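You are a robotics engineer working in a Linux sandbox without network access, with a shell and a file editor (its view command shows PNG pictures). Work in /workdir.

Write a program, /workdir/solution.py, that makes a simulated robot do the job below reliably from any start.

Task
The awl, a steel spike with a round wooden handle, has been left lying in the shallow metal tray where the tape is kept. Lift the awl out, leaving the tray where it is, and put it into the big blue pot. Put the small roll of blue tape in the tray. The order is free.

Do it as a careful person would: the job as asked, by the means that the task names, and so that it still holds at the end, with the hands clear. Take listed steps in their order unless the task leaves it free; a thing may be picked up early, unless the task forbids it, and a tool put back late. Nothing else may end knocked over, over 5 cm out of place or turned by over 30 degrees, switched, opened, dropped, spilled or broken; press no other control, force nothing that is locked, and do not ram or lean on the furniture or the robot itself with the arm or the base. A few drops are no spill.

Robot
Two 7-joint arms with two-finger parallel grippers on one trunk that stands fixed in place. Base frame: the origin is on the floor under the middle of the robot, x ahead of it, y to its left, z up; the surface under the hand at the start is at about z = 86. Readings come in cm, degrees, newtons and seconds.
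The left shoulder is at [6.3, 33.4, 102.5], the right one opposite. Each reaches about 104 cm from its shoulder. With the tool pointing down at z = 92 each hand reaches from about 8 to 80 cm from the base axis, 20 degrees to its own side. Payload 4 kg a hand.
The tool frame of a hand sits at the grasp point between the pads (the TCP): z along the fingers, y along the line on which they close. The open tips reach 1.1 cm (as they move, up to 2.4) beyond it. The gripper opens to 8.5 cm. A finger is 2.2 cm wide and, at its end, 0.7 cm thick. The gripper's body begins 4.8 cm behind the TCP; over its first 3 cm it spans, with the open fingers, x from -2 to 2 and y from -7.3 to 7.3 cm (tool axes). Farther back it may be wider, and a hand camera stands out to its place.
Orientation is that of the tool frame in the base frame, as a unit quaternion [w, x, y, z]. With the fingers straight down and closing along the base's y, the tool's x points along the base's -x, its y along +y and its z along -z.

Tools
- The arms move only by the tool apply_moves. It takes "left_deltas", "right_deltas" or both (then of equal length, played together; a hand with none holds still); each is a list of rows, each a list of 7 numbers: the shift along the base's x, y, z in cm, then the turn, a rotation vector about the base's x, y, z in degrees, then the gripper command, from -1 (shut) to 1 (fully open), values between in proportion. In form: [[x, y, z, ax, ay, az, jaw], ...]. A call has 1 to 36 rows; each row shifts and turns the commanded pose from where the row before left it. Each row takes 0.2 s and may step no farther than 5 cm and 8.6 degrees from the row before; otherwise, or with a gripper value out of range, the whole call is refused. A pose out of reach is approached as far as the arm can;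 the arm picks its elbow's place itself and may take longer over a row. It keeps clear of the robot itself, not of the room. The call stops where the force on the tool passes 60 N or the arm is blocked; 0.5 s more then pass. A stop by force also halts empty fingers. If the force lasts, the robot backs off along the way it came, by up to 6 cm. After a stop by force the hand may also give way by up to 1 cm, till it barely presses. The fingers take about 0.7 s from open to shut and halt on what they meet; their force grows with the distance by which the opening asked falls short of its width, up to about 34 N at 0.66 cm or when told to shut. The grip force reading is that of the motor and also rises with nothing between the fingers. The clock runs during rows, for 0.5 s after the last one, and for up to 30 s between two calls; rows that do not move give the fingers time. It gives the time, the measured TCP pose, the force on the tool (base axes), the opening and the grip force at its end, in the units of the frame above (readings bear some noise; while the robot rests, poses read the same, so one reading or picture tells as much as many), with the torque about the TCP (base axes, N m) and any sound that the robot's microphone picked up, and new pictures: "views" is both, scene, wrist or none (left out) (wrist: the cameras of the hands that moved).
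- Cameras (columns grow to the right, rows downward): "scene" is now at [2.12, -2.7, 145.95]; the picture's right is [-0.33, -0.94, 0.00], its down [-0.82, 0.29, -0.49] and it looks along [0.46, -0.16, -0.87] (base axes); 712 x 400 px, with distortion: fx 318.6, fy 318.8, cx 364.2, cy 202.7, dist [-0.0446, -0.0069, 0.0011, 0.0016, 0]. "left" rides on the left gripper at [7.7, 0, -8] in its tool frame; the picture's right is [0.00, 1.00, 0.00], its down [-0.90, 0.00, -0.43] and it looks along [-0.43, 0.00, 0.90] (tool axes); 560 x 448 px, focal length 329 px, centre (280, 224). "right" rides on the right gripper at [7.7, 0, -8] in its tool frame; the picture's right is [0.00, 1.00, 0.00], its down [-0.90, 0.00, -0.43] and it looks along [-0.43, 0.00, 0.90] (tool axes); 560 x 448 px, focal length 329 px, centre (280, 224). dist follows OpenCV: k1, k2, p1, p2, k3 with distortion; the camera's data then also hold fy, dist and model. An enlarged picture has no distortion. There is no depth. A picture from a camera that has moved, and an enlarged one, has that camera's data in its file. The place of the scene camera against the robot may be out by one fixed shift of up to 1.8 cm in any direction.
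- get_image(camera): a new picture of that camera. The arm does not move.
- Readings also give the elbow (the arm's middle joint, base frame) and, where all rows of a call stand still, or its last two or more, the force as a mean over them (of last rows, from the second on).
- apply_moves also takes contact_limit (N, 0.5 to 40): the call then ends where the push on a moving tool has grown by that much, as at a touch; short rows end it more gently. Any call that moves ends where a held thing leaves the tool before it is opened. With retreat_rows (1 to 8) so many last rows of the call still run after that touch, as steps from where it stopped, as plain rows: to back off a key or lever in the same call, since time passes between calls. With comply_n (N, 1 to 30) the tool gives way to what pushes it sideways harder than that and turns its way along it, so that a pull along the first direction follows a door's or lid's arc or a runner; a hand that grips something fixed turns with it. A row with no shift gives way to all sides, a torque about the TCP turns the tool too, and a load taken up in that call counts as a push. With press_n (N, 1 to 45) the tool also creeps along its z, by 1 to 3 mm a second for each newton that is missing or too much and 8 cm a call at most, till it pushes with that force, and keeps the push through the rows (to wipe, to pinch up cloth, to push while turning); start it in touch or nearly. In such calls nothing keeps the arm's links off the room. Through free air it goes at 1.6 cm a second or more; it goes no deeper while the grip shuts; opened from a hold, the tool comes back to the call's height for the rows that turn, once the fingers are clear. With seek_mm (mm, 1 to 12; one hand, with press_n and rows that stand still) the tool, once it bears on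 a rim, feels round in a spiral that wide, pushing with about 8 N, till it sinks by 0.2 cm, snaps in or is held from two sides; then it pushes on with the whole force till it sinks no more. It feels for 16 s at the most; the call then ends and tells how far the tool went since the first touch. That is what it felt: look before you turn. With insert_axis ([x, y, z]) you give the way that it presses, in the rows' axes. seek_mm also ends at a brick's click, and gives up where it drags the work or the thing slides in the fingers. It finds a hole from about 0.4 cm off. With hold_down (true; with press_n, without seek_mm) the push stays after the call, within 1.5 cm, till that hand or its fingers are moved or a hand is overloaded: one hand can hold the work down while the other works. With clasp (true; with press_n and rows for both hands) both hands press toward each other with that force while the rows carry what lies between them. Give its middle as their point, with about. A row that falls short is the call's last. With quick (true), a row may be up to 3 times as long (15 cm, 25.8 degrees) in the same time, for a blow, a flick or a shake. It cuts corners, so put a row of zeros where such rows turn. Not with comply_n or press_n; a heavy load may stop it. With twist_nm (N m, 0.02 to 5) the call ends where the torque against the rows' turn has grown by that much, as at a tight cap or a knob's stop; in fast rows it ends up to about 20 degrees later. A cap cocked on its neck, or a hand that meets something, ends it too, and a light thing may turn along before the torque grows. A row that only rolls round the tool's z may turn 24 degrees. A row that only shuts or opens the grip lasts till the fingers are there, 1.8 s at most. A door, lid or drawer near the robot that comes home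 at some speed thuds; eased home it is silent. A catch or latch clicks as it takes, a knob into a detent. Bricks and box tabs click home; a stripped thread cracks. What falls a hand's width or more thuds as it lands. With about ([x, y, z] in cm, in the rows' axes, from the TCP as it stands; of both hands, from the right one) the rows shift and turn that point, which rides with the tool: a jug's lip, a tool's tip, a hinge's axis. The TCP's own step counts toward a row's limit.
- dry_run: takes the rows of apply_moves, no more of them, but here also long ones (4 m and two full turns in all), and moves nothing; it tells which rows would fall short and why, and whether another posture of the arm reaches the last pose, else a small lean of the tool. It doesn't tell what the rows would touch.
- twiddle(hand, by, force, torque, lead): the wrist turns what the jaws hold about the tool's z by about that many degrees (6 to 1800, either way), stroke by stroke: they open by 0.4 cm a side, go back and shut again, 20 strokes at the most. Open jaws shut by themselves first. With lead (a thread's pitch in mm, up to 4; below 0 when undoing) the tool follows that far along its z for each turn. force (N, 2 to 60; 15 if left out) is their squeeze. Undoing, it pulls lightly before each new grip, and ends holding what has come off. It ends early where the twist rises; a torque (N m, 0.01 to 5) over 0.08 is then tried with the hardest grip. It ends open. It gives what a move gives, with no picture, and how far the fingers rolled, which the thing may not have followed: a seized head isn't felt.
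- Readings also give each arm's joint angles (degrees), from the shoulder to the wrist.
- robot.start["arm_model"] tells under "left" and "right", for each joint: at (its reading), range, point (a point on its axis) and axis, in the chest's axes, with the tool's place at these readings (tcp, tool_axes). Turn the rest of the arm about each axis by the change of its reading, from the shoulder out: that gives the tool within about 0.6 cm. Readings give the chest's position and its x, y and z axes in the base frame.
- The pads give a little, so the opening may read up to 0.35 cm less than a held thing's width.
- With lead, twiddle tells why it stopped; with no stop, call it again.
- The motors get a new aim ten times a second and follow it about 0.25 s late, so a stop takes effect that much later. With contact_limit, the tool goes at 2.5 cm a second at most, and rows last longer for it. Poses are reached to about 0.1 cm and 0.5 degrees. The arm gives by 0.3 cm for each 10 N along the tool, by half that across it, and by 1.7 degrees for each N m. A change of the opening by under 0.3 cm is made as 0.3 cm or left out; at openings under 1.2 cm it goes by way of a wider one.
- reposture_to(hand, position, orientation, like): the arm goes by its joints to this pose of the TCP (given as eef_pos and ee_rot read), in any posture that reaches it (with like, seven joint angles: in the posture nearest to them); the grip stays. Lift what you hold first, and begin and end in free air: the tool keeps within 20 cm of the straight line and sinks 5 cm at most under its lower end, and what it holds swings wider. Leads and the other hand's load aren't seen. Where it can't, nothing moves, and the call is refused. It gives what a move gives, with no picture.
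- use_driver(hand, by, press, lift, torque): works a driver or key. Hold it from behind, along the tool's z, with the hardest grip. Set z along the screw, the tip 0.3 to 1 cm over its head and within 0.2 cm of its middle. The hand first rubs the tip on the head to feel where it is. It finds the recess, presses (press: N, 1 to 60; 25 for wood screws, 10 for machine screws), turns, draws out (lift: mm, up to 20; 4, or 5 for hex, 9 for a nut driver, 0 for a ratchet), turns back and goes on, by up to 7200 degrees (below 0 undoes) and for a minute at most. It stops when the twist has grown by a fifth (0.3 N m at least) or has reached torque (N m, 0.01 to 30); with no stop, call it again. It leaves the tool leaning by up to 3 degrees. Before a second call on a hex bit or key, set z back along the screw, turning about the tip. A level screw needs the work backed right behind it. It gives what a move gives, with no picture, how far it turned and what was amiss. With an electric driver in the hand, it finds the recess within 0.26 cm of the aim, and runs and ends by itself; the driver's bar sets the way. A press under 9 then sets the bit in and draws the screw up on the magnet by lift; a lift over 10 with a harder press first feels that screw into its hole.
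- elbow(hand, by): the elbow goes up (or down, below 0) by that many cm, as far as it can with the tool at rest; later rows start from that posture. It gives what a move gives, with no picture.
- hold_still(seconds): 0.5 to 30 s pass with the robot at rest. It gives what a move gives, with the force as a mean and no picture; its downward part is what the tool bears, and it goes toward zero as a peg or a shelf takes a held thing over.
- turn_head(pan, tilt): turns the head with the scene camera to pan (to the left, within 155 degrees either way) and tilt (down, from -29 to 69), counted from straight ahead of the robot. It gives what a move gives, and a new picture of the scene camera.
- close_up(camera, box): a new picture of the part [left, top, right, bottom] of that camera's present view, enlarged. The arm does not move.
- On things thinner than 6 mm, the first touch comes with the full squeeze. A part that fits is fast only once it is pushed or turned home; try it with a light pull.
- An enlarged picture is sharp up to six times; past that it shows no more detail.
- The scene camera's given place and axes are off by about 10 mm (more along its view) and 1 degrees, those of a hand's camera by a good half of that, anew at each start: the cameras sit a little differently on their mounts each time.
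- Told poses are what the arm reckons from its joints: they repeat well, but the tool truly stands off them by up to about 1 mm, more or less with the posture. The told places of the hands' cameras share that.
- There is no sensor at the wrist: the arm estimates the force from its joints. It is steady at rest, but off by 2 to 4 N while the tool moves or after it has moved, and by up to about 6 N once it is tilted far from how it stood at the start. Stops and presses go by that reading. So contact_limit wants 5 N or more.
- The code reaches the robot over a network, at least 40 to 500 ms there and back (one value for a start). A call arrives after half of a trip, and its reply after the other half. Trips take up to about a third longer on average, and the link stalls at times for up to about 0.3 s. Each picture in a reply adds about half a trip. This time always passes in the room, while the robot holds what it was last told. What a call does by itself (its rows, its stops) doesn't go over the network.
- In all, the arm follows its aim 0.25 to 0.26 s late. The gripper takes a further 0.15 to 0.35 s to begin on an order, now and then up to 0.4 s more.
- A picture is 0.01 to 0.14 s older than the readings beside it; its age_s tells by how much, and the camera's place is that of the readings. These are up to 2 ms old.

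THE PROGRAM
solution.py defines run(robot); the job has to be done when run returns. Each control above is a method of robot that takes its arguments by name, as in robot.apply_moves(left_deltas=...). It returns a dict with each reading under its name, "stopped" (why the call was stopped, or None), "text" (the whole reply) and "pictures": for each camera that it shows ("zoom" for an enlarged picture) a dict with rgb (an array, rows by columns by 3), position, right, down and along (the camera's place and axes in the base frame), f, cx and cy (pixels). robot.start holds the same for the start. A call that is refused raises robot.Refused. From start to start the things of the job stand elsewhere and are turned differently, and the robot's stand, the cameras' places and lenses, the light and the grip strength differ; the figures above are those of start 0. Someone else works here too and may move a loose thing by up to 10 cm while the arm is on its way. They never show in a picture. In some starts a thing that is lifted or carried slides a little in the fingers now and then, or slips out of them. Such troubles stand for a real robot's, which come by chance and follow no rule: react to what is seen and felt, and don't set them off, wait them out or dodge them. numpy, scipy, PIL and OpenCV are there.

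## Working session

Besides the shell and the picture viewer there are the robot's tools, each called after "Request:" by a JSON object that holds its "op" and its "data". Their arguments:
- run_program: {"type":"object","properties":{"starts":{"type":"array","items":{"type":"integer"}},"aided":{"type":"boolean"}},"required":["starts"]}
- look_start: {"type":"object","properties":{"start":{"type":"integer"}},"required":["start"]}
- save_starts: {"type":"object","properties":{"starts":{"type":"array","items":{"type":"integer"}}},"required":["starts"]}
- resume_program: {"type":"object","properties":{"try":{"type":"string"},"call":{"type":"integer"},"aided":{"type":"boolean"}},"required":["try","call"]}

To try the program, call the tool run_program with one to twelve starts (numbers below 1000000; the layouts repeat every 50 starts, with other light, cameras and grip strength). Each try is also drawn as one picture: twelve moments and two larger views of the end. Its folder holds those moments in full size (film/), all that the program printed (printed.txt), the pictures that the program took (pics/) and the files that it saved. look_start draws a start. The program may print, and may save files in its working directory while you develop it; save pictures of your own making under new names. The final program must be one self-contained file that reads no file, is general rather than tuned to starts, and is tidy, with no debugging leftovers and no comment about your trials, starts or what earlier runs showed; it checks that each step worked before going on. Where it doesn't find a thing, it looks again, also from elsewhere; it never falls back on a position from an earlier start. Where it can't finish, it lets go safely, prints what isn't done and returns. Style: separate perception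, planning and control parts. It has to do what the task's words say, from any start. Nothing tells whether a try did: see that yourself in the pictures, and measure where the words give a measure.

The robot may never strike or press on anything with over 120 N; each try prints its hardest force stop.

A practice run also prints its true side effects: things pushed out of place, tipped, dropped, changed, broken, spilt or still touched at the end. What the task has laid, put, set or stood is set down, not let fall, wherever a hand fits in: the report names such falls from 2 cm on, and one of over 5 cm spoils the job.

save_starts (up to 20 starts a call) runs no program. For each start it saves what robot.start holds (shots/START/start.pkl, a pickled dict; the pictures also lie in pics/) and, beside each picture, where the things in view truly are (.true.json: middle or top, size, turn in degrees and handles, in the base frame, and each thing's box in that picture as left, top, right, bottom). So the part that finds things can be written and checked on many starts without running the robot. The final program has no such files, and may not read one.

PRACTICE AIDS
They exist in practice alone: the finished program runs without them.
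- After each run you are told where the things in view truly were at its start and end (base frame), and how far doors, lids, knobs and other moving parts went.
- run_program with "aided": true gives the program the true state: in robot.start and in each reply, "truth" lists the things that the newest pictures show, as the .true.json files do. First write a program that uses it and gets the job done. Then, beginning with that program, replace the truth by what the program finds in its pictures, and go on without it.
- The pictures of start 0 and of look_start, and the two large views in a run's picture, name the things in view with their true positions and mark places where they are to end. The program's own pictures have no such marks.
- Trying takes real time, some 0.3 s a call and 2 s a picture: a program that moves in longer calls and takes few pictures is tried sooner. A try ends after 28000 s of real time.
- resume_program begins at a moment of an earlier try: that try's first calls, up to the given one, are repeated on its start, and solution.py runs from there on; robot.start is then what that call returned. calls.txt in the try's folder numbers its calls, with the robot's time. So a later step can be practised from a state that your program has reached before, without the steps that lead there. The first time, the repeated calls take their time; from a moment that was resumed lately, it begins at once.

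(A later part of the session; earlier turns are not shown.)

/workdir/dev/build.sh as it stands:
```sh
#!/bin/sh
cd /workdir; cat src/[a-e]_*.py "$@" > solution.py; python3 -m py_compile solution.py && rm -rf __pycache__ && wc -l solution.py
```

```bash
cd /workdir && sed -n 170,225p src/b_perception.py; cat src/c_planning.py
```

```text
    values = np.zeros(len(spread))

    def gaps(values):
        for k, camera in enumerate(cameras):
            camera.mount = values[6 * k:6 * k + 6].copy()
        z = NOMINAL_BENCH_Z + values[-1]
        return [(a.at_height(pa, z) - b.at_height(pb, z))[:, :2] for a, pa, b, pb in matches]

    for search, tolerance in ((5.0, 0.5), (1.0, 0.1)):
        matches = bench_matches(views, NOMINAL_BENCH_Z + values[-1], search)
        values = least_squares(lambda v: np.concatenate([gap.ravel() / tolerance for gap in gaps(v)] + [v / spread]),
                               values, loss="cauchy", x_scale=spread).x
    agreeing = dict.fromkeys(cameras, 0)
    for gap, (a, _, b, _) in zip(gaps(values), matches):
        for camera in {a.camera, b.camera}:
            agreeing[camera] += int((np.linalg.norm(gap, axis=1) < 0.15).sum())
    return NOMINAL_BENCH_Z + values[-1], agreeing


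# ---- Fitting a thing's outline to the edges in a picture --------------------------------

def outline(view, pose, points, count=80):
    """Evenly spaced points of a convex thing's outline (in its own frame), with their outward normals."""
    pixels = view.project(pose.apply(points))
    order = cv2.convexHull(pixels.astype(np.float32), returnPoints=False)[:, 0]
    order = np.append(order, order[0])
    sides = np.diff(pixels[order], axis=0)
    lengths = np.maximum(np.linalg.norm(sides, axis=1), 1e-6)
    ends = np.cumsum(lengths)
    along = (np.arange(count) + 0.5) / count * ends[-1]
    k = np.searchsorted(ends, along)
    share = ((ends[k] - along) / lengths[k])[:, None]
    normals = sides[k][:, ::-1] * [1.0, -1.0] / lengths[k, None]
    return share * points[order[k]] + (1.0 - share) * points[order[k + 1]], normals


def uncovered(view, pose, contour, *pieces):
    """The part of a contour that these convex pieces of the same thing leave in view."""
    hulls = [cv2.convexHull(view.project(pose.apply(piece)).astype(np.float32)) for piece in pieces]
    keep = [all(cv2.pointPolygonTest(hull, pixel, False) < 0 for hull in hulls)
            for pixel in view.project(pose.apply(contour.points)).tolist()]
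    return contour._replace(points=contour.points[keep], normals=contour.normals[keep])


def find_edges(view, pose, contour, reach):
    """Search across a contour for the fall in its image (in a colour image: any change) or for a line's ridge."""
    def fall(a, b):
        return np.linalg.norm(a - b, axis=2) if a.ndim == 3 else a - b

    pixels = view.project(pose.apply(contour.points))
    scale = min(view.scale_at(pose.p), 60.0)
    search, gap = max(3, round(reach * scale)), 2 + int((contour.line or 0.05) * scale)
    offsets = np.arange(-search - gap - 1, search + gap + 2)
    tracks = pixels[:, None] + offsets[:, None] * contour.normals[:, None]
    values, clear = sample(contour.image, tracks), sample(view.clear, tracks) > 0.99
    inner, middle, outer = values[:, :-2 * gap], values[:, gap:-gap], values[:, 2 * gap:]


# ======================================================================================
# Planning
# ======================================================================================

LOOK_HEIGHT = 17.0  # of the TCP over the bench, to look and to travel: the fingers clear the pot
HOVER_HEIGHT = 3.5  # over a grasp, for the last look
CARRY_HEIGHT = 4.8
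FLOOR_GAP = 0.15  # left under the finger tips
RELEASE_SLACK = 1.0
MOST_STRAIN = 8.0
Grasp = namedtuple("Grasp", "cost tool opening width hold")  # hold: the thing's pose in the tool frame
Placing = namedtuple("Placing", "cost thing tool stages")  # stages: the shifts from which, in turn, it is approached


class ArmModel:
    """One arm with its elbow straight over the line from shoulder to wrist."""

    def __init__(self, start, side):
        model = start["arm_model"][side]
        points = np.array(model["point"])
        self.sign = 1.0 if side == "left" else -1.0
        self.shoulder = np.array([*points[0, :2], points[1, 2]]) + start["chest position"]
        self.upper, self.fore, self.hand = np.linalg.norm(np.diff([*points[[1, 3, 5]], model["tcp"]], axis=0), axis=1)
        self.limits = np.array(model["range"])

    def wrist(self, tool):
        return tool.p - self.hand * tool.R[:, 2] - self.shoulder

    def joints(self, tool):
        wrist = self.wrist(tool)
        span, upper, fore = np.linalg.norm(wrist), self.upper, self.fore
        bend, lift = np.degrees(np.arccos(np.clip([(span ** 2 - upper ** 2 - fore ** 2) / (2 * upper * fore),
                                                   (span ** 2 + upper ** 2 - fore ** 2) / (2 * upper * span)], -1, 1)))
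        pitch = angle_between(UP, wrist) - lift
        R = (turn(azimuth(wrist) * UP) @ turn([0.0, pitch + bend, 0.0])).T @ tool.R * [-1.0, -1.0, 1.0]
        roll, flex, spin = azimuth(R[:, 2]), angle_between(UP, R[:, 2]), azimuth([-R[2, 0], R[2, 1]])
        return np.array([-self.sign * azimuth(wrist), pitch, 0.0, bend, self.sign * roll, flex, self.sign * spin])

    def strain(self, tool):
        """0 for an easy pose; it grows near the joints' limits, the shoulder's axis, full reach and the other arm."""
        joints, wrist = self.joints(tool), self.wrist(tool)
        across = max(-self.sign * tool.p[1], -self.sign * (wrist + self.shoulder)[1])
        room = np.minimum(joints - self.limits[:, 0], self.limits[:, 1] - joints) / [60, 40, 40, 30, 60, 25, 60]
        room = np.append(room, [(np.linalg.norm(wrist[:2]) - 10.0) / 15.0,
                                (self.upper + self.fore - np.linalg.norm(wrist)) / 3.0, (22.0 - across) / 10.0])
        return float(np.sum((2.0 * np.maximum(1.0 - room, 0.0)) ** 3) / 2.0)

    def unwound(self, tool):
        """The tool's lean and yaw, with the yaw counted so that the wrist can turn straight from one to another."""
        lean, yaw = lean_and_yaw(tool)
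        middle = azimuth(self.wrist(tool)) + 180.0 * self.sign
        return np.append(lean, middle + wrap(yaw - middle))

    def between(self, start, end, step, turn_step, about=(0.0, 0.0, 0.0)):
        """Poses up to end, in which the tool's point about goes straight."""
        first, change = self.unwound(start), self.unwound(end) - self.unwound(start)
        line = np.array([start.apply(about), end.apply(about)])
        length = np.linalg.norm(line[1] - line[0]) + np.radians(np.linalg.norm(change)) * np.linalg.norm(about)
        count = int(max(length / step, 1.15 * np.linalg.norm(change) / turn_step)) + 1
        poses = []
        for share in np.arange(1, count + 1) / count:
            angles = first + share * change
            R = turn(angles[:3]) @ turn(angles[3] * UP) @ TOOL_DOWN
            poses.append(Pose(line[0] + share * (line[1] - line[0]) - R @ about, R))
        return poses

    def easy_yaw(self, point):
        return azimuth(point - self.shoulder) + 130.0 * self.sign


@lru_cache(maxsize=None)
def hand_faces(opening):
    return np.array([ConvexHull(part, qhull_options="QJ").equations for part in hand_parts(opening)])


def clearance(tool, opening, cloud):
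    """How far the hand keeps from a cloud of points; below zero where it would strike them."""
    faces, points = hand_faces(round(opening, 1)), tool.local(cloud)
    points = points[np.all(np.abs(points[:, :2]) < 11.0, axis=1)]
    return float((faces[..., :3] @ points.T + faces[..., 3:]).max(1).min(initial=5.0))


def obstacles(world, without):
    return np.vstack([pose.apply(SURFACES[name]) for name, pose in world.poses.items() if pose and name != without])


def floor_gap(world, tool, opening):
    """The height of the hand's lowest corner over the bench or the tray's floor."""
    corners = tool.apply(hand_parts(round(opening, 1)))
    return float(np.min(corners[..., 2] - world.floor_under(corners)))


def settled(world, pose, height):
    """A thing's pose with its origin at this height over the floor, unless it clearly lies on something else."""
    gap = pose.p[2] - world.floor_under(pose.p) - height
    return pose.shifted(-gap * UP) if gap < 0.7 else pose


def tightness(room, wanted):
    """The cost of having less room than wanted."""
    return 3.0 * max(1.0 - room / wanted, 0.0) ** 2


def cheapest_first(options):
    return sorted(options, key=lambda option: option.cost)


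def look_pose(world, point, yaw, height=LOOK_HEIGHT):
    return pointing_down([*point[:2], world.bench_z + height], yaw)


def approach(world, tool):
    """The two poses over a grasp from which the thing is looked at."""
    return [look_pose(world, tool.p, lean_and_yaw(tool)[1]), tool.shifted(HOVER_HEIGHT * UP)]


def park_pose(model, bench_z):
    return pointing_down([30.0, 44.0 * model.sign, bench_z + 28.0], 130.0 * model.sign)


def calibration_poses(model, bench_z):
    poses = []
    for y, height, yaw, lean in ((24.0, 26.0, 50.0, 20.0), (28.0, 24.0, 140.0, -12.0)):
        tool = pointing_down([38.0, y * model.sign, bench_z + height], yaw * model.sign)
        poses.append(tool.then(Pose(np.zeros(3), turn([0.0, lean, 0.0]))))
    return poses


def grasp_of(world, model, thing, frame, width, slack, depth, cloud):
    """The grasp whose finger tips reach up to depth beyond the frame's origin, or None if it has no room."""
    tool = frame.shifted((depth - finger_reach(width)) * frame.R[:, 2])
    lack = max(FLOOR_GAP - floor_gap(world, tool, width), 0.0) / max(-frame.R[2, 2], 0.1)
    tool = tool.shifted(-lack * frame.R[:, 2])
    opening = min(width + 2.0 * slack, FULL_OPENING)
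    hold = tool.inverse().then(thing)
    off_centre = abs(hold.p[1])
    room = min(clearance(tool, opening, cloud), clearance(tool, width, cloud), (opening - width) / 2.0 - off_centre)
    if depth - lack < 0.25 or room < 0.05:
        return None
    strain = max(map(model.strain, [*approach(world, tool), tool]))
    cost = tightness(room, 1.0) + 2.0 * tightness(depth - lack, 1.0) + strain
    return Grasp(cost, tool, opening, width, hold.shifted([0.0, -hold.p[1], 0.0]))


def level_across(direction):
    return unit(np.cross(UP, direction))


def awl_grasps(world, model):
    """Ways to take the awl: best by its thick part, the hand leaning towards the butt; else nearer the ferrule."""
    awl, cloud = settled(world, world.poses["awl"], AWL_RADIUS), obstacles(world, "awl")
    along = awl.R[:, 0]
    level = Pose(awl.p, np.column_stack([along, level_across(along), np.cross(along, level_across(along))]))
    grasps = []
    stations, leans, rolls = (0.0, -1.0, 2.2, 4.3), (5.0, 18.0, -5.0), (0.0, -15.0, 15.0, -30.0, 30.0, -45.0, 45.0)
    for station, lean, roll, flip in product(stations, leans, rolls, (0.0, 180.0)):
        rolled = level.then(Pose(np.zeros(3), turn([roll, 0.0, 0.0])))
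        frame = rolled.then(Pose(np.array([station, 0.0, 0.0]), turn([0.0, -lean, 0.0]) @ turn(flip * UP) @ TOOL_DOWN))
        if model.strain(frame) > MOST_STRAIN:
            continue
        width = awl_width(station)
        for slack, bias in ((1.2, 0.0), (0.55, 0.0), (0.55, 0.2), (0.55, -0.2), (0.35, 0.0)):
            grasp = grasp_of(world, model, rolled, frame.shifted(bias * rolled.R[:, 1]), width, slack, 1.5, cloud)
            if grasp:
                oddness = (abs(lean - leans[0]) / 10.0 + abs(roll) / 20.0 + flip / 180.0
                           + 0.5 * abs(station) + 6.0 * (station > 1.0))
                grasps.append(grasp._replace(cost=grasp.cost + oddness))
    return grasps


def tape_grasps(world, model, views):
    """Ways to take the tape across its outside, the fingers coming down on bare bench."""
    tape, cloud = world.poses["tape"], obstacles(world, "tape")
    normal = tape.R[:, 2] * (1.0 if tape.R[2, 2] >= 0.0 else -1.0)
    tilt = swing(UP, normal) if angle_between(UP, normal) > 6.0 else np.zeros(3)
    footprint = np.array(list(product(np.linspace(-1.4, 1.4, 5), np.linspace(3.9, 6.0, 4), [0.0])))
    grasps = []
    for yaw, lean in product(range(0, 360, 15), (0.0, -10.0, 10.0, -25.0, 25.0, -45.0, 45.0)):
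        thing = Pose(tape.p, turn(tilt) @ turn(yaw * UP))
        frame = thing.then(Pose(np.zeros(3), turn([0.0, lean, 0.0]) @ TOOL_DOWN))
        slant = angle_between(-UP, frame.R[:, 2])
        if slant > 50.0 or model.strain(frame) > MOST_STRAIN:
            continue
        ground = upright(*tape.p[:2], world.bench_z, yaw)
        clutter = max(roughness(views, ground.apply(footprint * [1.0, side, 1.0])) for side in (1.0, -1.0))
        for slack in (1.15, 0.5):
            grasp = grasp_of(world, model, thing, frame, 2.0 * TAPE_RADIUS, slack, 1.2, cloud)
            if grasp:
                grasps.append(grasp._replace(cost=grasp.cost + (slant + abs(lean)) / 15.0 + 8.0 * max(clutter - 0.15, 0.0)))
    return grasps


def spots_in_pot(pot, yaw_now):
    """The awl standing aslant, its point just over the floor and its butt close to the rim; as (cost, pose)."""
    for slant in (38.0, 32.0, 26.0):
        rest = awl_pose(np.zeros(3), 0.0, slant - 90.0)
        rest = rest.shifted(-rest.apply([AWL_POINT, 0.0, 0.0]))
        offset = -rest.apply(HANDLE_POINTS)[:, 0].min() - (POT_RADIUS - POT_WALL - 0.5)
        for yaw in range(0, 360, 15):
            yield (abs(wrap(yaw - yaw_now)) / 90.0 + (38.0 - slant) / 12.0,
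                   upright(*pot.p, yaw).then(rest.shifted([offset, 0.0, POT_FLOOR + 0.35])))


def spots_in_tray(tray, name):
    """The tape flat in the middle, or the awl lengthwise with its spike on the rim; as (cost, pose)."""
    if name == "tape":
        for yaw, skew in product((90.0, 270.0), (0.0, -15.0, 15.0)):
            yield abs(skew) / 10.0, tray.then(upright(0.0, 0.0, TRAY_FLOOR + TAPE_HEIGHT / 2.0, yaw + skew))
    else:
        for yaw in (0.0, 180.0):
            yield 0.0, tray.then(awl_pose((TRAY_FLOOR + AWL_RADIUS) * UP - heading(yaw), yaw, 7.2))


def placings(world, model, name, vessel, tool_now, hold, width):
    """Ways to set a held thing down in the pot or the tray that leave the opened hand room, cheapest first."""
    if vessel == "pot":
        spots = spots_in_pot(world.poses["pot"], azimuth(tool_now.then(hold).R[:, 0]))
    else:
        spots = spots_in_tray(world.poses["tray"], name)
    cloud, opening, found = obstacles(world, name), width + RELEASE_SLACK, []
    for cost, thing in spots:
        tool = thing.then(hold.inverse())
        strain = model.strain(tool)
        room = clearance(tool, opening, cloud) if strain < MOST_STRAIN else 0.0
        if room > 0.1 and floor_gap(world, tool, width) > -0.3:
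            stages = [3.5 * UP - heading(azimuth(thing.R[:, 0])), np.zeros(3)] if vessel == "pot" else [-0.15 * UP]
            found.append(Placing(cost + tightness(room, 0.8) + strain, thing, tool, stages))
    return cheapest_first(found)


def droop_arc(awl):
    """Where the point of a held awl would pass if it slid a little and swung down."""
    return [awl.p + (AWL_POINT + 0.7) * unit((1.0 - share) * awl.R[:, 0] - share * UP) for share in np.linspace(0, 1, 7)]


def carrying_way(world, model, tool, name, hold, placing):
    """From here to straight above a placing: low, but wherever it nears the pot too high to catch on it."""
    load = np.vstack([hold.apply(SURFACES[name]), *hand_parts(FULL_OPENING)])
    end = placing.tool.shifted(placing.stages[0])
    lowest = load[end.apply(load)[:, 2].argmin()]
    end = end.shifted((world.bench_z + CARRY_HEIGHT - end.apply(lowest)[2]) * UP)
    pot, way = world.poses["pot"], []
    for pose in [tool] + model.between(tool, end, 2.0, 6.0, lowest):
        points = pose.apply(load)
        lift = max(world.bench_z + CARRY_HEIGHT - points[:, 2].min(), 0.0)
        if pot:
            points = pot.local(np.vstack([points, *(droop_arc(pose.then(hold)) if name == "awl" else [])]))
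            distance = np.maximum(np.linalg.norm(points[:, :2], axis=1) - POT_RADIUS - 2.0, 0.0)
            lift = max(lift, np.max(POT_HEIGHT + 1.0 - 2.0 * distance - points[:, 2]))
        way.append(pose.shifted(lift * UP))
    return way
```

```bash
cd /workdir && cat src/d_control.py src/e_job.py
```

```text
# ======================================================================================
# Control
# ======================================================================================

HEAD_HOME = (0.0, 52.0)
TOUCH_FORCE = 7.0
MOST_ROWS = 36
Load = namedtuple("Load", "name hold trail")  # hold: its pose in the tool frame; trail: the tool's poses since the grasp


class Setback(Exception):
    """A step did not work."""


class Rig:
    """The robot, its latest readings and its cameras."""

    def __init__(self, robot):
        self.robot, self.readings = robot, dict(robot.start)
        self.bench_z = NOMINAL_BENCH_Z
        self.cameras = {"scene": Camera(3.0), "left": Camera(1.0), "right": Camera(1.0)}
        self.arms = {side: Arm(self, side) for side in ("left", "right")}

    def call(self, control, **arguments):
        try:
            reply = getattr(self.robot, control)(**arguments)
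        except self.robot.Refused as refusal:
            raise Setback(f"{control} was refused: {refusal}") from refusal
        self.readings.update(reply)
        return reply

    def view(self, name, reply):
        if name in self.arms:
            screens = self.arms[name].solids[:6]
        else:
            screens = np.concatenate([arm.solids for arm in self.arms.values()])
        return View(reply["pictures"].get("zoom") or reply["pictures"][name], self.cameras[name], self.bench_z, screens)

    def look(self, *names):
        return [self.view(name, self.call("get_image", camera=name)) for name in names]

    def zoom(self, head_view, point, reach):
        """An enlarged head view of what lies within reach of a point."""
        half, size = reach * head_view.scale_at(point), np.array(head_view.clear.shape[::-1])
        middle = np.clip(head_view.project(point), half, size - half)
        box = [int(edge) for edge in (*(middle - half), *(middle + half))]
        return self.view("scene", self.call("close_up", camera="scene", box=box))

    def turn_head(self, pan, tilt):
        return self.view("scene", self.call("turn_head", pan=pan, tilt=tilt))


class Arm:
    """One arm: every motion is checked, and a failed one raises Setback."""

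    def __init__(self, rig, side):
        self.rig, self.side = rig, side
        self.model = ArmModel(rig.readings, side)
        self.asked_opening = FULL_OPENING
        self.load = None

    @property
    def tool(self):
        w, x, y, z = self.rig.readings[f"{self.side}_ee_rot"]
        return Pose(np.array(self.rig.readings[f"{self.side}_eef_pos"], float), Rotation.from_quat([x, y, z, w]).as_matrix())

    @property
    def opening(self):
        return float(self.rig.readings[f"{self.side}_gripper_width"])

    @property
    def yaw(self):
        return lean_and_yaw(self.tool)[1]

    @property
    def solids(self):
        return self.tool.apply(hand_parts(round(self.opening, 1)))

    def is_at(self, pose):
        return self.tool.is_near(pose, 0.6, 3.0)

    def rows(self, way, step, turn_step):
        poses = [self.tool]
        for pose in way:
            poses += self.model.between(poses[-1], pose, step, turn_step)
        jaw = 2.0 * self.asked_opening / FULL_OPENING - 1.0
        return [[*map(float, b.p - a.p), *map(float, turn_vector(b.R @ a.R.T)), jaw] for a, b in zip(poses, poses[1:])]

    def can_follow(self, way):
        rows = self.rows(way[::-(len(way) // 12 + 1)][::-1], 25.0, 45.0)[:MOST_ROWS]
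        return "fall short" not in self.rig.call("dry_run", **{f"{self.side}_deltas": rows})["text"]

    def play(self, rows, **options):
        """Play rows; tells whether they ran to their end."""
        for first in range(0, len(rows), MOST_ROWS):
            reply = self.rig.call("apply_moves", **{f"{self.side}_deltas": rows[first:first + MOST_ROWS]}, **options)
            if self.load and ("left the tool" in (reply["stopped"] or "") or self.opening < 0.6):
                name, self.load = self.load.name, None
                raise Setback(f"the {name} slipped out of the fingers")
            if reply["stopped"]:
                return False
        return True

    def move(self, *way, step=3.0):
        finished = self.play(self.rows(way, step, 7.0))
        if self.load:
            self.load.trail.extend(way[:np.argmin([np.linalg.norm(pose.p - self.tool.p) for pose in way]) + 1])
        if not (finished and self.is_at(way[-1])):
            raise Setback(f"the {self.side} hand did not get where it was sent")

    def feel_towards(self, pose, step=0.4):
        """Go gently to pose, stopping at a touch; gives how far short of it the hand ends."""
        self.play(self.rows([pose], step, 3.0), contact_limit=TOUCH_FORCE)
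        return float(np.linalg.norm(pose.p - self.tool.p))

    def set_opening(self, opening):
        self.asked_opening = float(np.clip(opening, 0.0, FULL_OPENING))
        self.play([[0.0] * 6 + [2.0 * self.asked_opening / FULL_OPENING - 1.0]] * 3)

    def release(self, opening):
        self.load = None
        self.set_opening(opening)
        if self.opening < opening - 0.5:
            raise Setback("the fingers did not open")

    def put_back(self):
        """Take the load back along the way it came and set it down where it was."""
        origin, *trail = self.load.trail
        self.move(*trail[::-1], origin.shifted(2.5 * UP), step=2.0)
        self.feel_towards(origin)
        self.release(self.opening + RELEASE_SLACK)

    def reposture(self, pose):
        """Go by the joints to a high pose, with the elbow up and room to turn either way."""
        x, y, z, w = Rotation.from_matrix(pose.R).as_quat()
        self.rig.call("reposture_to", hand=self.side, position=pose.p.tolist(), orientation=[*map(float, (w, x, y, z))],
                      like=self.model.joints(pose).tolist())
        if not self.is_at(pose):
            raise Setback(f"the {self.side} arm did not change its posture")

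    def rise(self):
        """Come straight up out of whatever the hand is in, to the height of travel."""
        tool, height = self.tool, self.rig.bench_z + LOOK_HEIGHT
        if tool.p[2] < height - 0.5:
            clear = tool.shifted(min(4.0, height - tool.p[2]) * UP)
            self.move(clear, pointing_down([*tool.p[:2], height], self.yaw), step=2.0)

    def travel(self, pose):
        """Take the empty hand to a high pose, and open it on the way."""
        self.rise()
        self.asked_opening = FULL_OPENING
        if self.can_follow([pose]):
            self.move(pose, step=4.0)
        else:
            high = self.rig.bench_z + LOOK_HEIGHT + 8.0
            self.move(self.tool.shifted(max(high - self.tool.p[2], 0.0) * UP))
            self.reposture(pose.shifted(max(high - pose.p[2], 0.0) * UP))
            self.move(pose)

    @property
    def is_parked(self):
        return self.is_at(park_pose(self.model, self.rig.bench_z))

    def park(self):
        if not self.is_parked:
            self.travel(park_pose(self.model, self.rig.bench_z))


# ======================================================================================
# The job
# ======================================================================================

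ATTEMPTS = 7
DESTINATIONS = {"awl": "pot", "tape": "tray"}
OTHER_HEAD_ANGLES = ((-30.0, 58.0), (30.0, 58.0))
SEARCH_SPOTS = [np.array([x, y, 0.0]) for y, x in product((-12.0, -36.0, 12.0, 36.0), (33.0, 53.0))]


class Job:
    def __init__(self, robot):
        self.rig = Rig(robot)
        self.world = World(self.rig.bench_z)
        self.lost_near = []
        self.failed_grasps = []

    # ---- Looking --------------------------------------------------------------------------

    def get_ready(self):
        """Calibrate the cameras while the arms go to their parking places."""
        views = self.rig.look(*self.rig.arms)
        for side, arm in self.rig.arms.items():
            first, second = calibration_poses(arm.model, self.rig.bench_z)
            arm.reposture(first)
            views += self.rig.look(side)
            arm.move(second, step=4.0)
            views += self.rig.look(side)
            arm.park()
        views.append(self.rig.turn_head(*HEAD_HOME))
        self.rig.bench_z, agreeing = calibrate(views)
        self.world.bench_z = self.rig.bench_z
        if min(agreeing.values()) < 100:
            raise Setback("the cameras' views of the bench do not agree")

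    def bring_up(self, arm, pose):
        """Take one hand to a high pose, with the other out of its way."""
        for other in self.rig.arms.values():
            if other is not arm:
                other.park()
        arm.travel(pose)

    def look_down_at(self, point, towards):
        """A view of a point from above, by the hand nearest to the point towards if that is easy for it."""
        poses = {arm: look_pose(self.world, point, arm.model.easy_yaw(point), LOOK_HEIGHT + 6.0)
                 for arm in self.rig.arms.values()}
        arm = min(poses, key=lambda arm: arm.model.strain(poses[arm])
                  + flat_distance((point + towards) / 2.0, arm.model.shoulder) / 10.0)
        self.bring_up(arm, poses[arm])
        return self.rig.look(arm.side)

    def search(self, name, views):
        """Find a thing in these views or else from other places, the likely ones first."""
        def shows_at(spot):
            return self.world.observe(name, self.look_down_at(spot, spot))

        def shows_from(head_angles):
            view = self.rig.turn_head(*head_angles)
            self.rig.turn_head(*HEAD_HOME)
            return self.world.observe(name, [view])

        last = self.world.poses[name]
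        likely = ([last.p] if last else []) + self.lost_near
        if not (self.world.observe(name, views) or any(map(shows_at, likely))
                or any(map(shows_from, OTHER_HEAD_ANGLES)) or any(map(shows_at, SEARCH_SPOTS))):
            raise Setback(f"the {name} was not found")

    def search_awl(self, views):
        """Find the awl with a hand camera, going first where it is likely; tells whether it is in the pot."""
        world = self.world
        if world.sees_awl_in_pot(views):
            return True
        glimpse = find_awl(views, world.bench_z, None)
        likely = ([glimpse.pose.p] if glimpse else []) + self.lost_near + [world.poses["tray"].p, world.poses["pot"].p]
        for spot in likely + SEARCH_SPOTS:
            close = self.look_down_at(spot, world.poses["pot"].p)
            if world.sees_awl_in_pot(close):
                return True
            if world.observe("awl", close):
                return False
        raise Setback("the awl was not found")

    def survey(self, *needed):
        """With both hands out of the way, find the things needed and note the others that show."""
        for arm in self.rig.arms.values():
            arm.park()
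        views = self.rig.look("scene")
        for name in ("pot", "tray", "tape"):
            if name in needed:
                self.search(name, views)
            else:
                self.world.observe(name, views)
        return views

    def follow(self, arm, name):
        """Look at a thing again from head and hand, and at the hand's load; gives the thing's shift and the views."""
        before = self.world.poses[name]
        for _ in range(3):
            views = self.rig.look("scene", arm.side)
            if arm.load:
                self.locate_load(arm, *views)
            if self.world.observe(name, views):
                return self.world.poses[name].p - before.p, views
        raise Setback(f"the {name} went out of sight")

    def locate_load(self, arm, head_view, hand_view):
        """See how the load sits in the fingers now, and screen off what it hides."""
        name, expected = arm.load.name, arm.tool.then(arm.load.hold)
        fit = find_in_hand(self.rig.zoom(head_view, expected.p - 3.0 * UP, 11.0), hand_view, name, expected)
        if fit:
            arm.load = arm.load._replace(hold=arm.tool.inverse().then(fit.pose))
        for view in (head_view, hand_view):
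            view.hide(arm.tool.then(arm.load.hold).apply(HANDLE_POINTS if name == "awl" else TAPE_POINTS))

    # ---- Taking ---------------------------------------------------------------------------

    def grasps(self, arm, name, views):
        """The arm's best few grasps of a thing, counting in earlier failures and the cost of placing it afterwards."""
        world, model = self.world, arm.model

        def with_failures(grasp):
            alike = [other is arm and grasp.tool.is_near(tool, 1.0, 20.0) for other, tool in self.failed_grasps]
            return grasp._replace(cost=grasp.cost + 3.0 * sum(alike))

        def with_placing(grasp):
            onward = placings(world, model, name, DESTINATIONS[name], grasp.tool, grasp.hold, grasp.width)
            turning = abs(model.unwound(grasp.tool)[3] - model.unwound(arm.tool)[3])
            return grasp._replace(cost=grasp.cost + turning / 200.0 + (onward[0].cost if onward else 10.0))

        options = awl_grasps(world, model) if name == "awl" else tape_grasps(world, model, views)
        return cheapest_first(map(with_placing, cheapest_first(map(with_failures, options))[:8]))

    def choose_arm(self, name, views):
        options = [(grasp.cost + flat_distance(grasp.tool.p, arm.model.shoulder) / 30.0, arm, grasp)
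                   for arm in self.rig.arms.values() for grasp in self.grasps(arm, name, views)[:1]]
        if not options:
            raise Setback(f"there is no room to take the {name}")
        return min(options, key=lambda option: option[0])[1:]

    def hover(self, arm, grasp, name):
        """Bring an open hand just over a thing, looking twice; gives the grasp, or None if the thing has moved."""
        self.bring_up(arm, approach(self.world, grasp.tool)[0])
        shift, views = self.follow(arm, name)
        if np.linalg.norm(shift) > 3.0:
            return None, views
        self.world.observe("tray", views)
        grasp = next((grasp for grasp in self.grasps(arm, name, views)
                      if arm.can_follow([*approach(self.world, grasp.tool), grasp.tool])), None)
        if grasp is None:
            raise Setback(f"the {name} is out of reach")
        arm.asked_opening = grasp.opening
        arm.move(*approach(self.world, grasp.tool))
        shift, views = self.follow(arm, name)
        if np.linalg.norm(shift[:2]) > 0.5:
            return None, views
        return grasp._replace(tool=grasp.tool.shifted(shift * [1.0, 1.0, 0.0])), views

    def grip(self, arm, grasp, name):
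        arm.move(grasp.tool.shifted((HOVER_HEIGHT - 0.5) * UP))
        if arm.feel_towards(grasp.tool) > 0.6:
            raise Setback(f"the fingers met something on their way to the {name}")
        arm.set_opening(0.0)
        if abs(arm.opening - grasp.width) > 0.55:
            arm.release(grasp.opening)
            raise Setback(f"the fingers missed the {name}")
        arm.load = Load(name, grasp.hold.shifted(arm.tool.local(grasp.tool.p) * [1.0, 0.0, 1.0]), [arm.tool])
        self.world.poses[name] = None

    def take(self, name, views):
        """Pick a thing up, following it if it is moved meanwhile; gives the arm that holds it."""
        for _ in range(6):
            arm, planned = self.choose_arm(name, views)
            grasp = None
            try:
                grasp, views = self.hover(arm, planned, name)
                if grasp:
                    self.grip(arm, grasp, name)
            except Setback:
                self.failed_grasps.append((arm, (grasp or planned).tool))
                raise
            if arm.load:
                arm.move(arm.tool.shifted(CARRY_HEIGHT * UP), step=1.5)
                return arm
        raise Setback(f"the {name} did not stay in one place")

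    # ---- Setting down ---------------------------------------------------------------------

    def plan_set_down(self, arm, vessel):
        """A placing that the arm can reach and the way to straight above it, or None."""
        name, hold = arm.load.name, arm.load.hold
        for placing in placings(self.world, arm.model, name, vessel, arm.tool, hold, arm.opening)[:6]:
            way = carrying_way(self.world, arm.model, arm.tool, name, hold, placing)
            if arm.can_follow([*way, placing.tool]):
                return placing, way
        return None

    def lower(self, arm, vessel, placing):
        """Go down in stages, looking before each; tells whether the load has come to its place."""
        thing, tool = placing.thing, placing.tool
        for number, stage in enumerate(placing.stages):
            thing = thing.shifted(self.follow(arm, vessel)[0])
            aimed, tool = tool, thing.then(arm.load.hold.inverse())
            if not tool.is_near(aimed, 1.0, 8.0):
                return False
            target = tool.shifted(stage)
            if number == 0:
                arm.move(target.shifted((arm.tool.p[2] - target.p[2]) * UP))
            if arm.feel_towards(target) > (2.0 if number else 0.8):
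                return False
        return True

    def set_down(self, arm, vessel):
        """Set the load down in the pot or the tray; tells whether that can be done as it is held."""
        for _ in range(6):
            plan = self.plan_set_down(arm, vessel)
            if plan is None:
                return False
            placing, way = plan
            arm.move(*way, step=2.5)
            if self.lower(arm, vessel, placing):
                arm.release(arm.opening + RELEASE_SLACK)
                arm.move(arm.tool.shifted(-3.0 * arm.tool.R[:, 2]), step=1.5)
                return True
            arm.move(arm.tool.shifted((way[-1].p[2] - arm.tool.p[2]) * UP), step=1.5)
        raise Setback(f"the {arm.load.name} would not go into the {vessel}")

    # ---- The steps ------------------------------------------------------------------------

    def awl_into_pot(self):
        views = self.survey("pot", "tray")
        if not self.search_awl(views):
            arm = self.take("awl", views)
            if not self.set_down(arm, "pot"):
                self.set_down(arm, "tray")
                raise Setback("the awl had to be laid down for a better grip")
            if not self.world.sees_awl_in_pot(self.look_down_at(self.world.poses["pot"].p, arm.model.shoulder)):
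                raise Setback("the awl does not show in the pot")
        self.world.poses["awl"] = None

    def tape_into_tray(self):
        world = self.world
        views = self.survey("tray", "tape")
        if world.poses["awl"] and world.over_tray(world.poses["awl"].p):
            raise Setback("the awl is still in the tray")
        tray, tape = world.poses["tray"].p, world.poses["tape"].p
        if world.over_tray(tape, TAPE_RADIUS) and world.sees_tape_in_tray(self.look_down_at(tape, tape)):
            return
        arm = self.take("tape", views)
        if not self.set_down(arm, "tray"):
            raise Setback("the tray is out of reach")
        if not world.sees_tape_in_tray(self.look_down_at(tray, arm.model.shoulder)):
            raise Setback("the tape does not lie flat in the tray")

    def clear_hands(self):
        """Put back what is held and park both hands."""
        for arm in self.rig.arms.values():
            if arm.load:
                arm.put_back()
            arm.park()

    def persist(self, step):
        """Try a step until it works; gives None then, else what went wrong last."""
        trouble, self.lost_near, self.failed_grasps = None, [], []
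        for _ in range(ATTEMPTS):
            try:
                if trouble:
                    print(f"Trying again: {trouble}.")
                    self.clear_hands()
                step()
                return None
            except Setback as setback:
                trouble = str(setback)
                self.lost_near = [arm.tool.p for arm in self.rig.arms.values() if not arm.is_parked]
        return trouble


def run(robot):
    job = Job(robot)
    unready = job.persist(job.get_ready)
    troubles = {"the awl is not in the pot": unready or job.persist(job.awl_into_pot),
                "the tape is not in the tray": unready or job.persist(job.tape_into_tray),
                "the hands are not clear": job.persist(job.clear_hands)}
    for what, trouble in troubles.items():
        if trouble:
            print(f"Not done: {what} ({trouble}).")
    if not any(troubles.values()):
        print("Done: the awl is in the pot and the tape lies in the tray.")
```

```bash
cd /workdir && cat dev/hook.py dev/drop.py dev/sum.py dev/show.py dev/lib2.py; ls runs | tail -20
```

```text
# ---- development hook ----
import pickle, sys, traceback, time as _time
_LOG, _NOTES = [], []
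def _note(*a): _NOTES.append((len(_LOG), ' '.join(str(x) for x in a)))
_call = Rig.call
def _logged(self, control, **arguments):
    stack = [f.name for f in traceback.extract_stack()[:-1] if f.name not in ('run', '_run', '<module>', '<listcomp>', '<genexpr>', 'persist', 'play', '_logged', 'w')]
    k = max([i for i, n in enumerate(stack) if n in ('get_ready', 'awl_into_pot', 'tape_into_tray', 'clear_hands')] or [0])
    try: reply = _call(self, control, **arguments)
    except Setback as e: _note('REFUSED', control, e); raise
    _LOG.append(dict(control=control, args=arguments, stack=stack[k:], reply=reply, readings={k: v for k, v in self.readings.items() if k not in ('pictures', 'text', 'truth')}))
    return reply
Rig.call = _logged
def _f(p): return np.round(p, 2).tolist()
def _spy_finder(name, finder):
    def w(views, z, expected):
        t = _time.process_time(); fit = finder(views, z, expected)
        _note('find', name, len(views), fit and (_f(fit.pose.p), 'x', _f(fit.pose.R[:, 2 if name == 'tape' else 0]), 's%.2f v%.2f' % fit[1:]), '%.1fs' % (_time.process_time() - t)); return fit
    return w
for _n in list(World.FINDERS): World.FINDERS[_n] = _spy_finder(_n, World.FINDERS[_n])
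_fih = find_in_hand
def find_in_hand(head, view, name, expected):
    fit = _fih(head, view, name, expected); e = fit and expected.inverse().then(fit.pose)
    _note('in hand', name, fit and (_f(fit.pose.apply([4.0 * (name == 'awl'), 0, 0])), 'shift', _f(e.p), 'turn', np.round(turn_vector(e.R)).tolist(), 's%.2f v%.2f' % fit[1:])); return fit
_cal = calibrate
def calibrate(views):
    out = _cal(views); _note('cal', round(out[0], 2), list(out[1].values())); return out
_print = print
def print(*a): _note('PRINT', *a); _print(*a)
_Job = Job
class Job(_Job):
    def __init__(self, robot): super().__init__(robot); globals()['_JOB'] = self
_run = run
def run(robot):
    try: _run(robot)
    finally:
        pickle.dump(dict(start=robot.start, log=_LOG, notes=_NOTES, z=_JOB.rig.bench_z, cams={c: (v.mount, v.bench_colour) for c, v in _JOB.rig.cameras.items()}), open('log.pkl', 'wb'))


# ---- development: let the load go once on each carry, to practise the recovery ----
_DROPPED = {}
_RANGE = {'awl': (0.0, 0.9), 'tape': (0.45, 0.95)}
_play = Arm.play
def _dropping(self, rows, **options):
    names = [f.name for f in traceback.extract_stack()]
    if self.load and 'set_down' in names and 'lower' not in names and self.load.name not in _DROPPED and len(rows) > 4:
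        name = self.load.name
        rng = np.random.default_rng(int(abs(self.rig.robot.start['pictures']['scene']['position'][0]) * 1e4) + len(name))
        k = _DROPPED[name] = max(1, int(rng.uniform(*_RANGE[name]) * len(rows)))
        _play(self, rows[:k], **options)
        self.load = None
        _print('inject', name, k, 'of', len(rows), np.round(self.tool.p, 1))
        self.set_opening(self.opening + 1.0); self.set_opening(0.0)
        raise Setback(f"the {name} was let go")
    return _play(self, rows, **options)
Arm.play = _dropping
import pickle,sys,glob,numpy as np
np.set_printoptions(suppress=True,precision=2,linewidth=200)
for run in sorted(sum([glob.glob(f'/workdir/runs/{a}*') for a in sys.argv[1:]],[]),key=lambda r:(r.split('_')[0],int(r.split('start')[1].split('_')[0]))):
    try: D=pickle.load(open(run+'/log.pkl','rb'))
    except Exception as e: print(run,'no log'); continue
    L=D['log']; out=[]
    for i,e in enumerate(L,1):
        r=e['reply']
        if r.get('stopped'): out.append(f"{i}:STOP({e['stack'][-2] if len(e['stack'])>1 else ''}) {r['stopped'][:50]}")
        if e['control']=='dry_run' and 'fall short' in r['text']: out.append(f'{i}:short')
        if e['control']=='reposture_to' and e['stack'][0]!='get_ready': out.append(f'{i}:reposture')
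        if 'search' in e['stack'] and e['control'] in('turn_head','get_image'): out.append(f'{i}:search')
    for n,t in D['notes']:
        if t.startswith(('PRINT T','PRINT N','REFUSED')): out.append(f'{n}:{t[6:70]}')
        if t.startswith('in hand') and 'None' in t: out.append(f'{n}:{t}')
        if t.startswith('in hand') and 'None' not in t:
            sh=eval(t.split("'shift', ")[1].split(']')[0]+']'); tu=eval(t.split("'turn', ")[1].split(']')[0]+']')
            if max(map(abs,sh))>0.45 or max(map(abs,tu))>4: out.append(f'{n}:slid {t.split()[2]} {sh} {tu}')
    sup={}
    for n,t in D['notes']:
        if t.startswith('find') and 'None' not in t:
            k=t.split()[1]; sup[k]=min(sup.get(k,9),float(t.split("'s")[1][:4]))
    print(run.split('/')[-1],len(L),'z%.2f'%D['z'],' '.join(f'{k}{v}' for k,v in sup.items()),'|','; '.join(sorted(out,key=lambda s:int(s.split(':')[0]))))
import pickle,sys,numpy as np
np.set_printoptions(suppress=True,precision=1,linewidth=200)
def show(run,lo=0,hi=999,brief=False):
    D=pickle.load(open(f'/workdir/runs/{run}/log.pkl','rb')); notes=D['notes']; last={}
    for i,e in enumerate(D['log']+[None]):
        for n,t in notes:
            if n==i and lo<=i<=hi: print('      ',t)
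        if e is None or not lo<=i<=hi: continue
        r=e['reply']; R=e['readings']; s='%d %s %s'%(i+1,e['control'][:9],'>'.join(e['stack'][1:]))
        side='left' if 'left_deltas' in e['args'] or e['args'].get('hand')=='left' else 'right'
        if e['control'] in('apply_moves','reposture_to'): s+=' t%.1f %s %s w%.2f F%s q%s %s'%(R['time'],side[0],np.array(R[side+'_eef_pos']),R[side+'_gripper_width'],np.round(R[side+'_ft_force']).astype(int),np.round(R[side+'_joint angles']).astype(int),r['stopped'] or '')
        elif e['control']=='dry_run':
            if 'every row' in r['text']: continue
            s+=' '+r['text'][:150]
        else: s='%d look %s'%(i+1,e['args'].get('camera',''))
        for t in r.get('truth',[]):
            if 'centre' in t and t['name'] in('awl','slop pot','insulating tape','scrap tray'):
                v=(t['centre'],t['yaw'],t['tilt'])
                if last.get(t['name'])!=v and 'pictures' in r and r['pictures']: s+=' [%s %s %s %s]'%(t['name'].split()[-1],*v); last[t['name']]=v
        print(s)
if __name__=='__main__': show(sys.argv[1],*map(int,sys.argv[2:]))
exec(open('/workdir/dev/lib.py').read())
np.set_printoptions(suppress=True,precision=2,linewidth=200)
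def awl_truth(t,down=True):
    p=awl_pose([0,0,0],t['yaw'],-t['tilt'] if down else t['tilt']); return p.shifted(np.array(t['centre'])-p.apply([4.0,0,0]))
def cases(pattern):
    for run in sorted(sum([glob.glob('/workdir/runs/'+p) for p in pattern],[])):
        run=run.split('/')[-1]
        try: D=load(run)
        except Exception as e: continue
        last=None
        for i,e in enumerate(D['log'],1):
            T=D['truth'](i)
            if e['stack'][-1]=='set_opening' and 'grip' in e['stack']: last=None
            if 'awl' in T and e['control']=='get_image' and 'lower' not in e['stack']: last=T['awl']
            if e['control']=='get_image' and e['stack'][0]!='get_ready': yield run,D,i,e,last
def parts(v,pose):
    out=[]
    for con in awl_contours(v,pose):
        e=find_edges(v,pose,con,0); m=((v.project(pose.apply(con.points))-e.pixels)*con.normals).sum(1)
        out.append((e.found&e.seen&(abs(m)<1.2+0.06*v.scale_at(pose.p))).sum()/max(e.seen.sum(),1))
    return out
011_start20
011_start21
011_start22
011_start23
011_start24
011_start25
011_start26
011_start27
011_start28
011_start29
012_start50
012_start51
012_start52
012_start53
012_start54
012_start55
012_start56
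012_start57
012_start58
012_start59
```

```bash
cd /workdir && cp -r src src_v3 && dev/build.sh dev/hook.py && df -h /workdir | tail -1 && du -sh runs
```

```text
1424 solution.py
/dev/vda        252G  4.3G   77G   6% /
2.7G	runs
```

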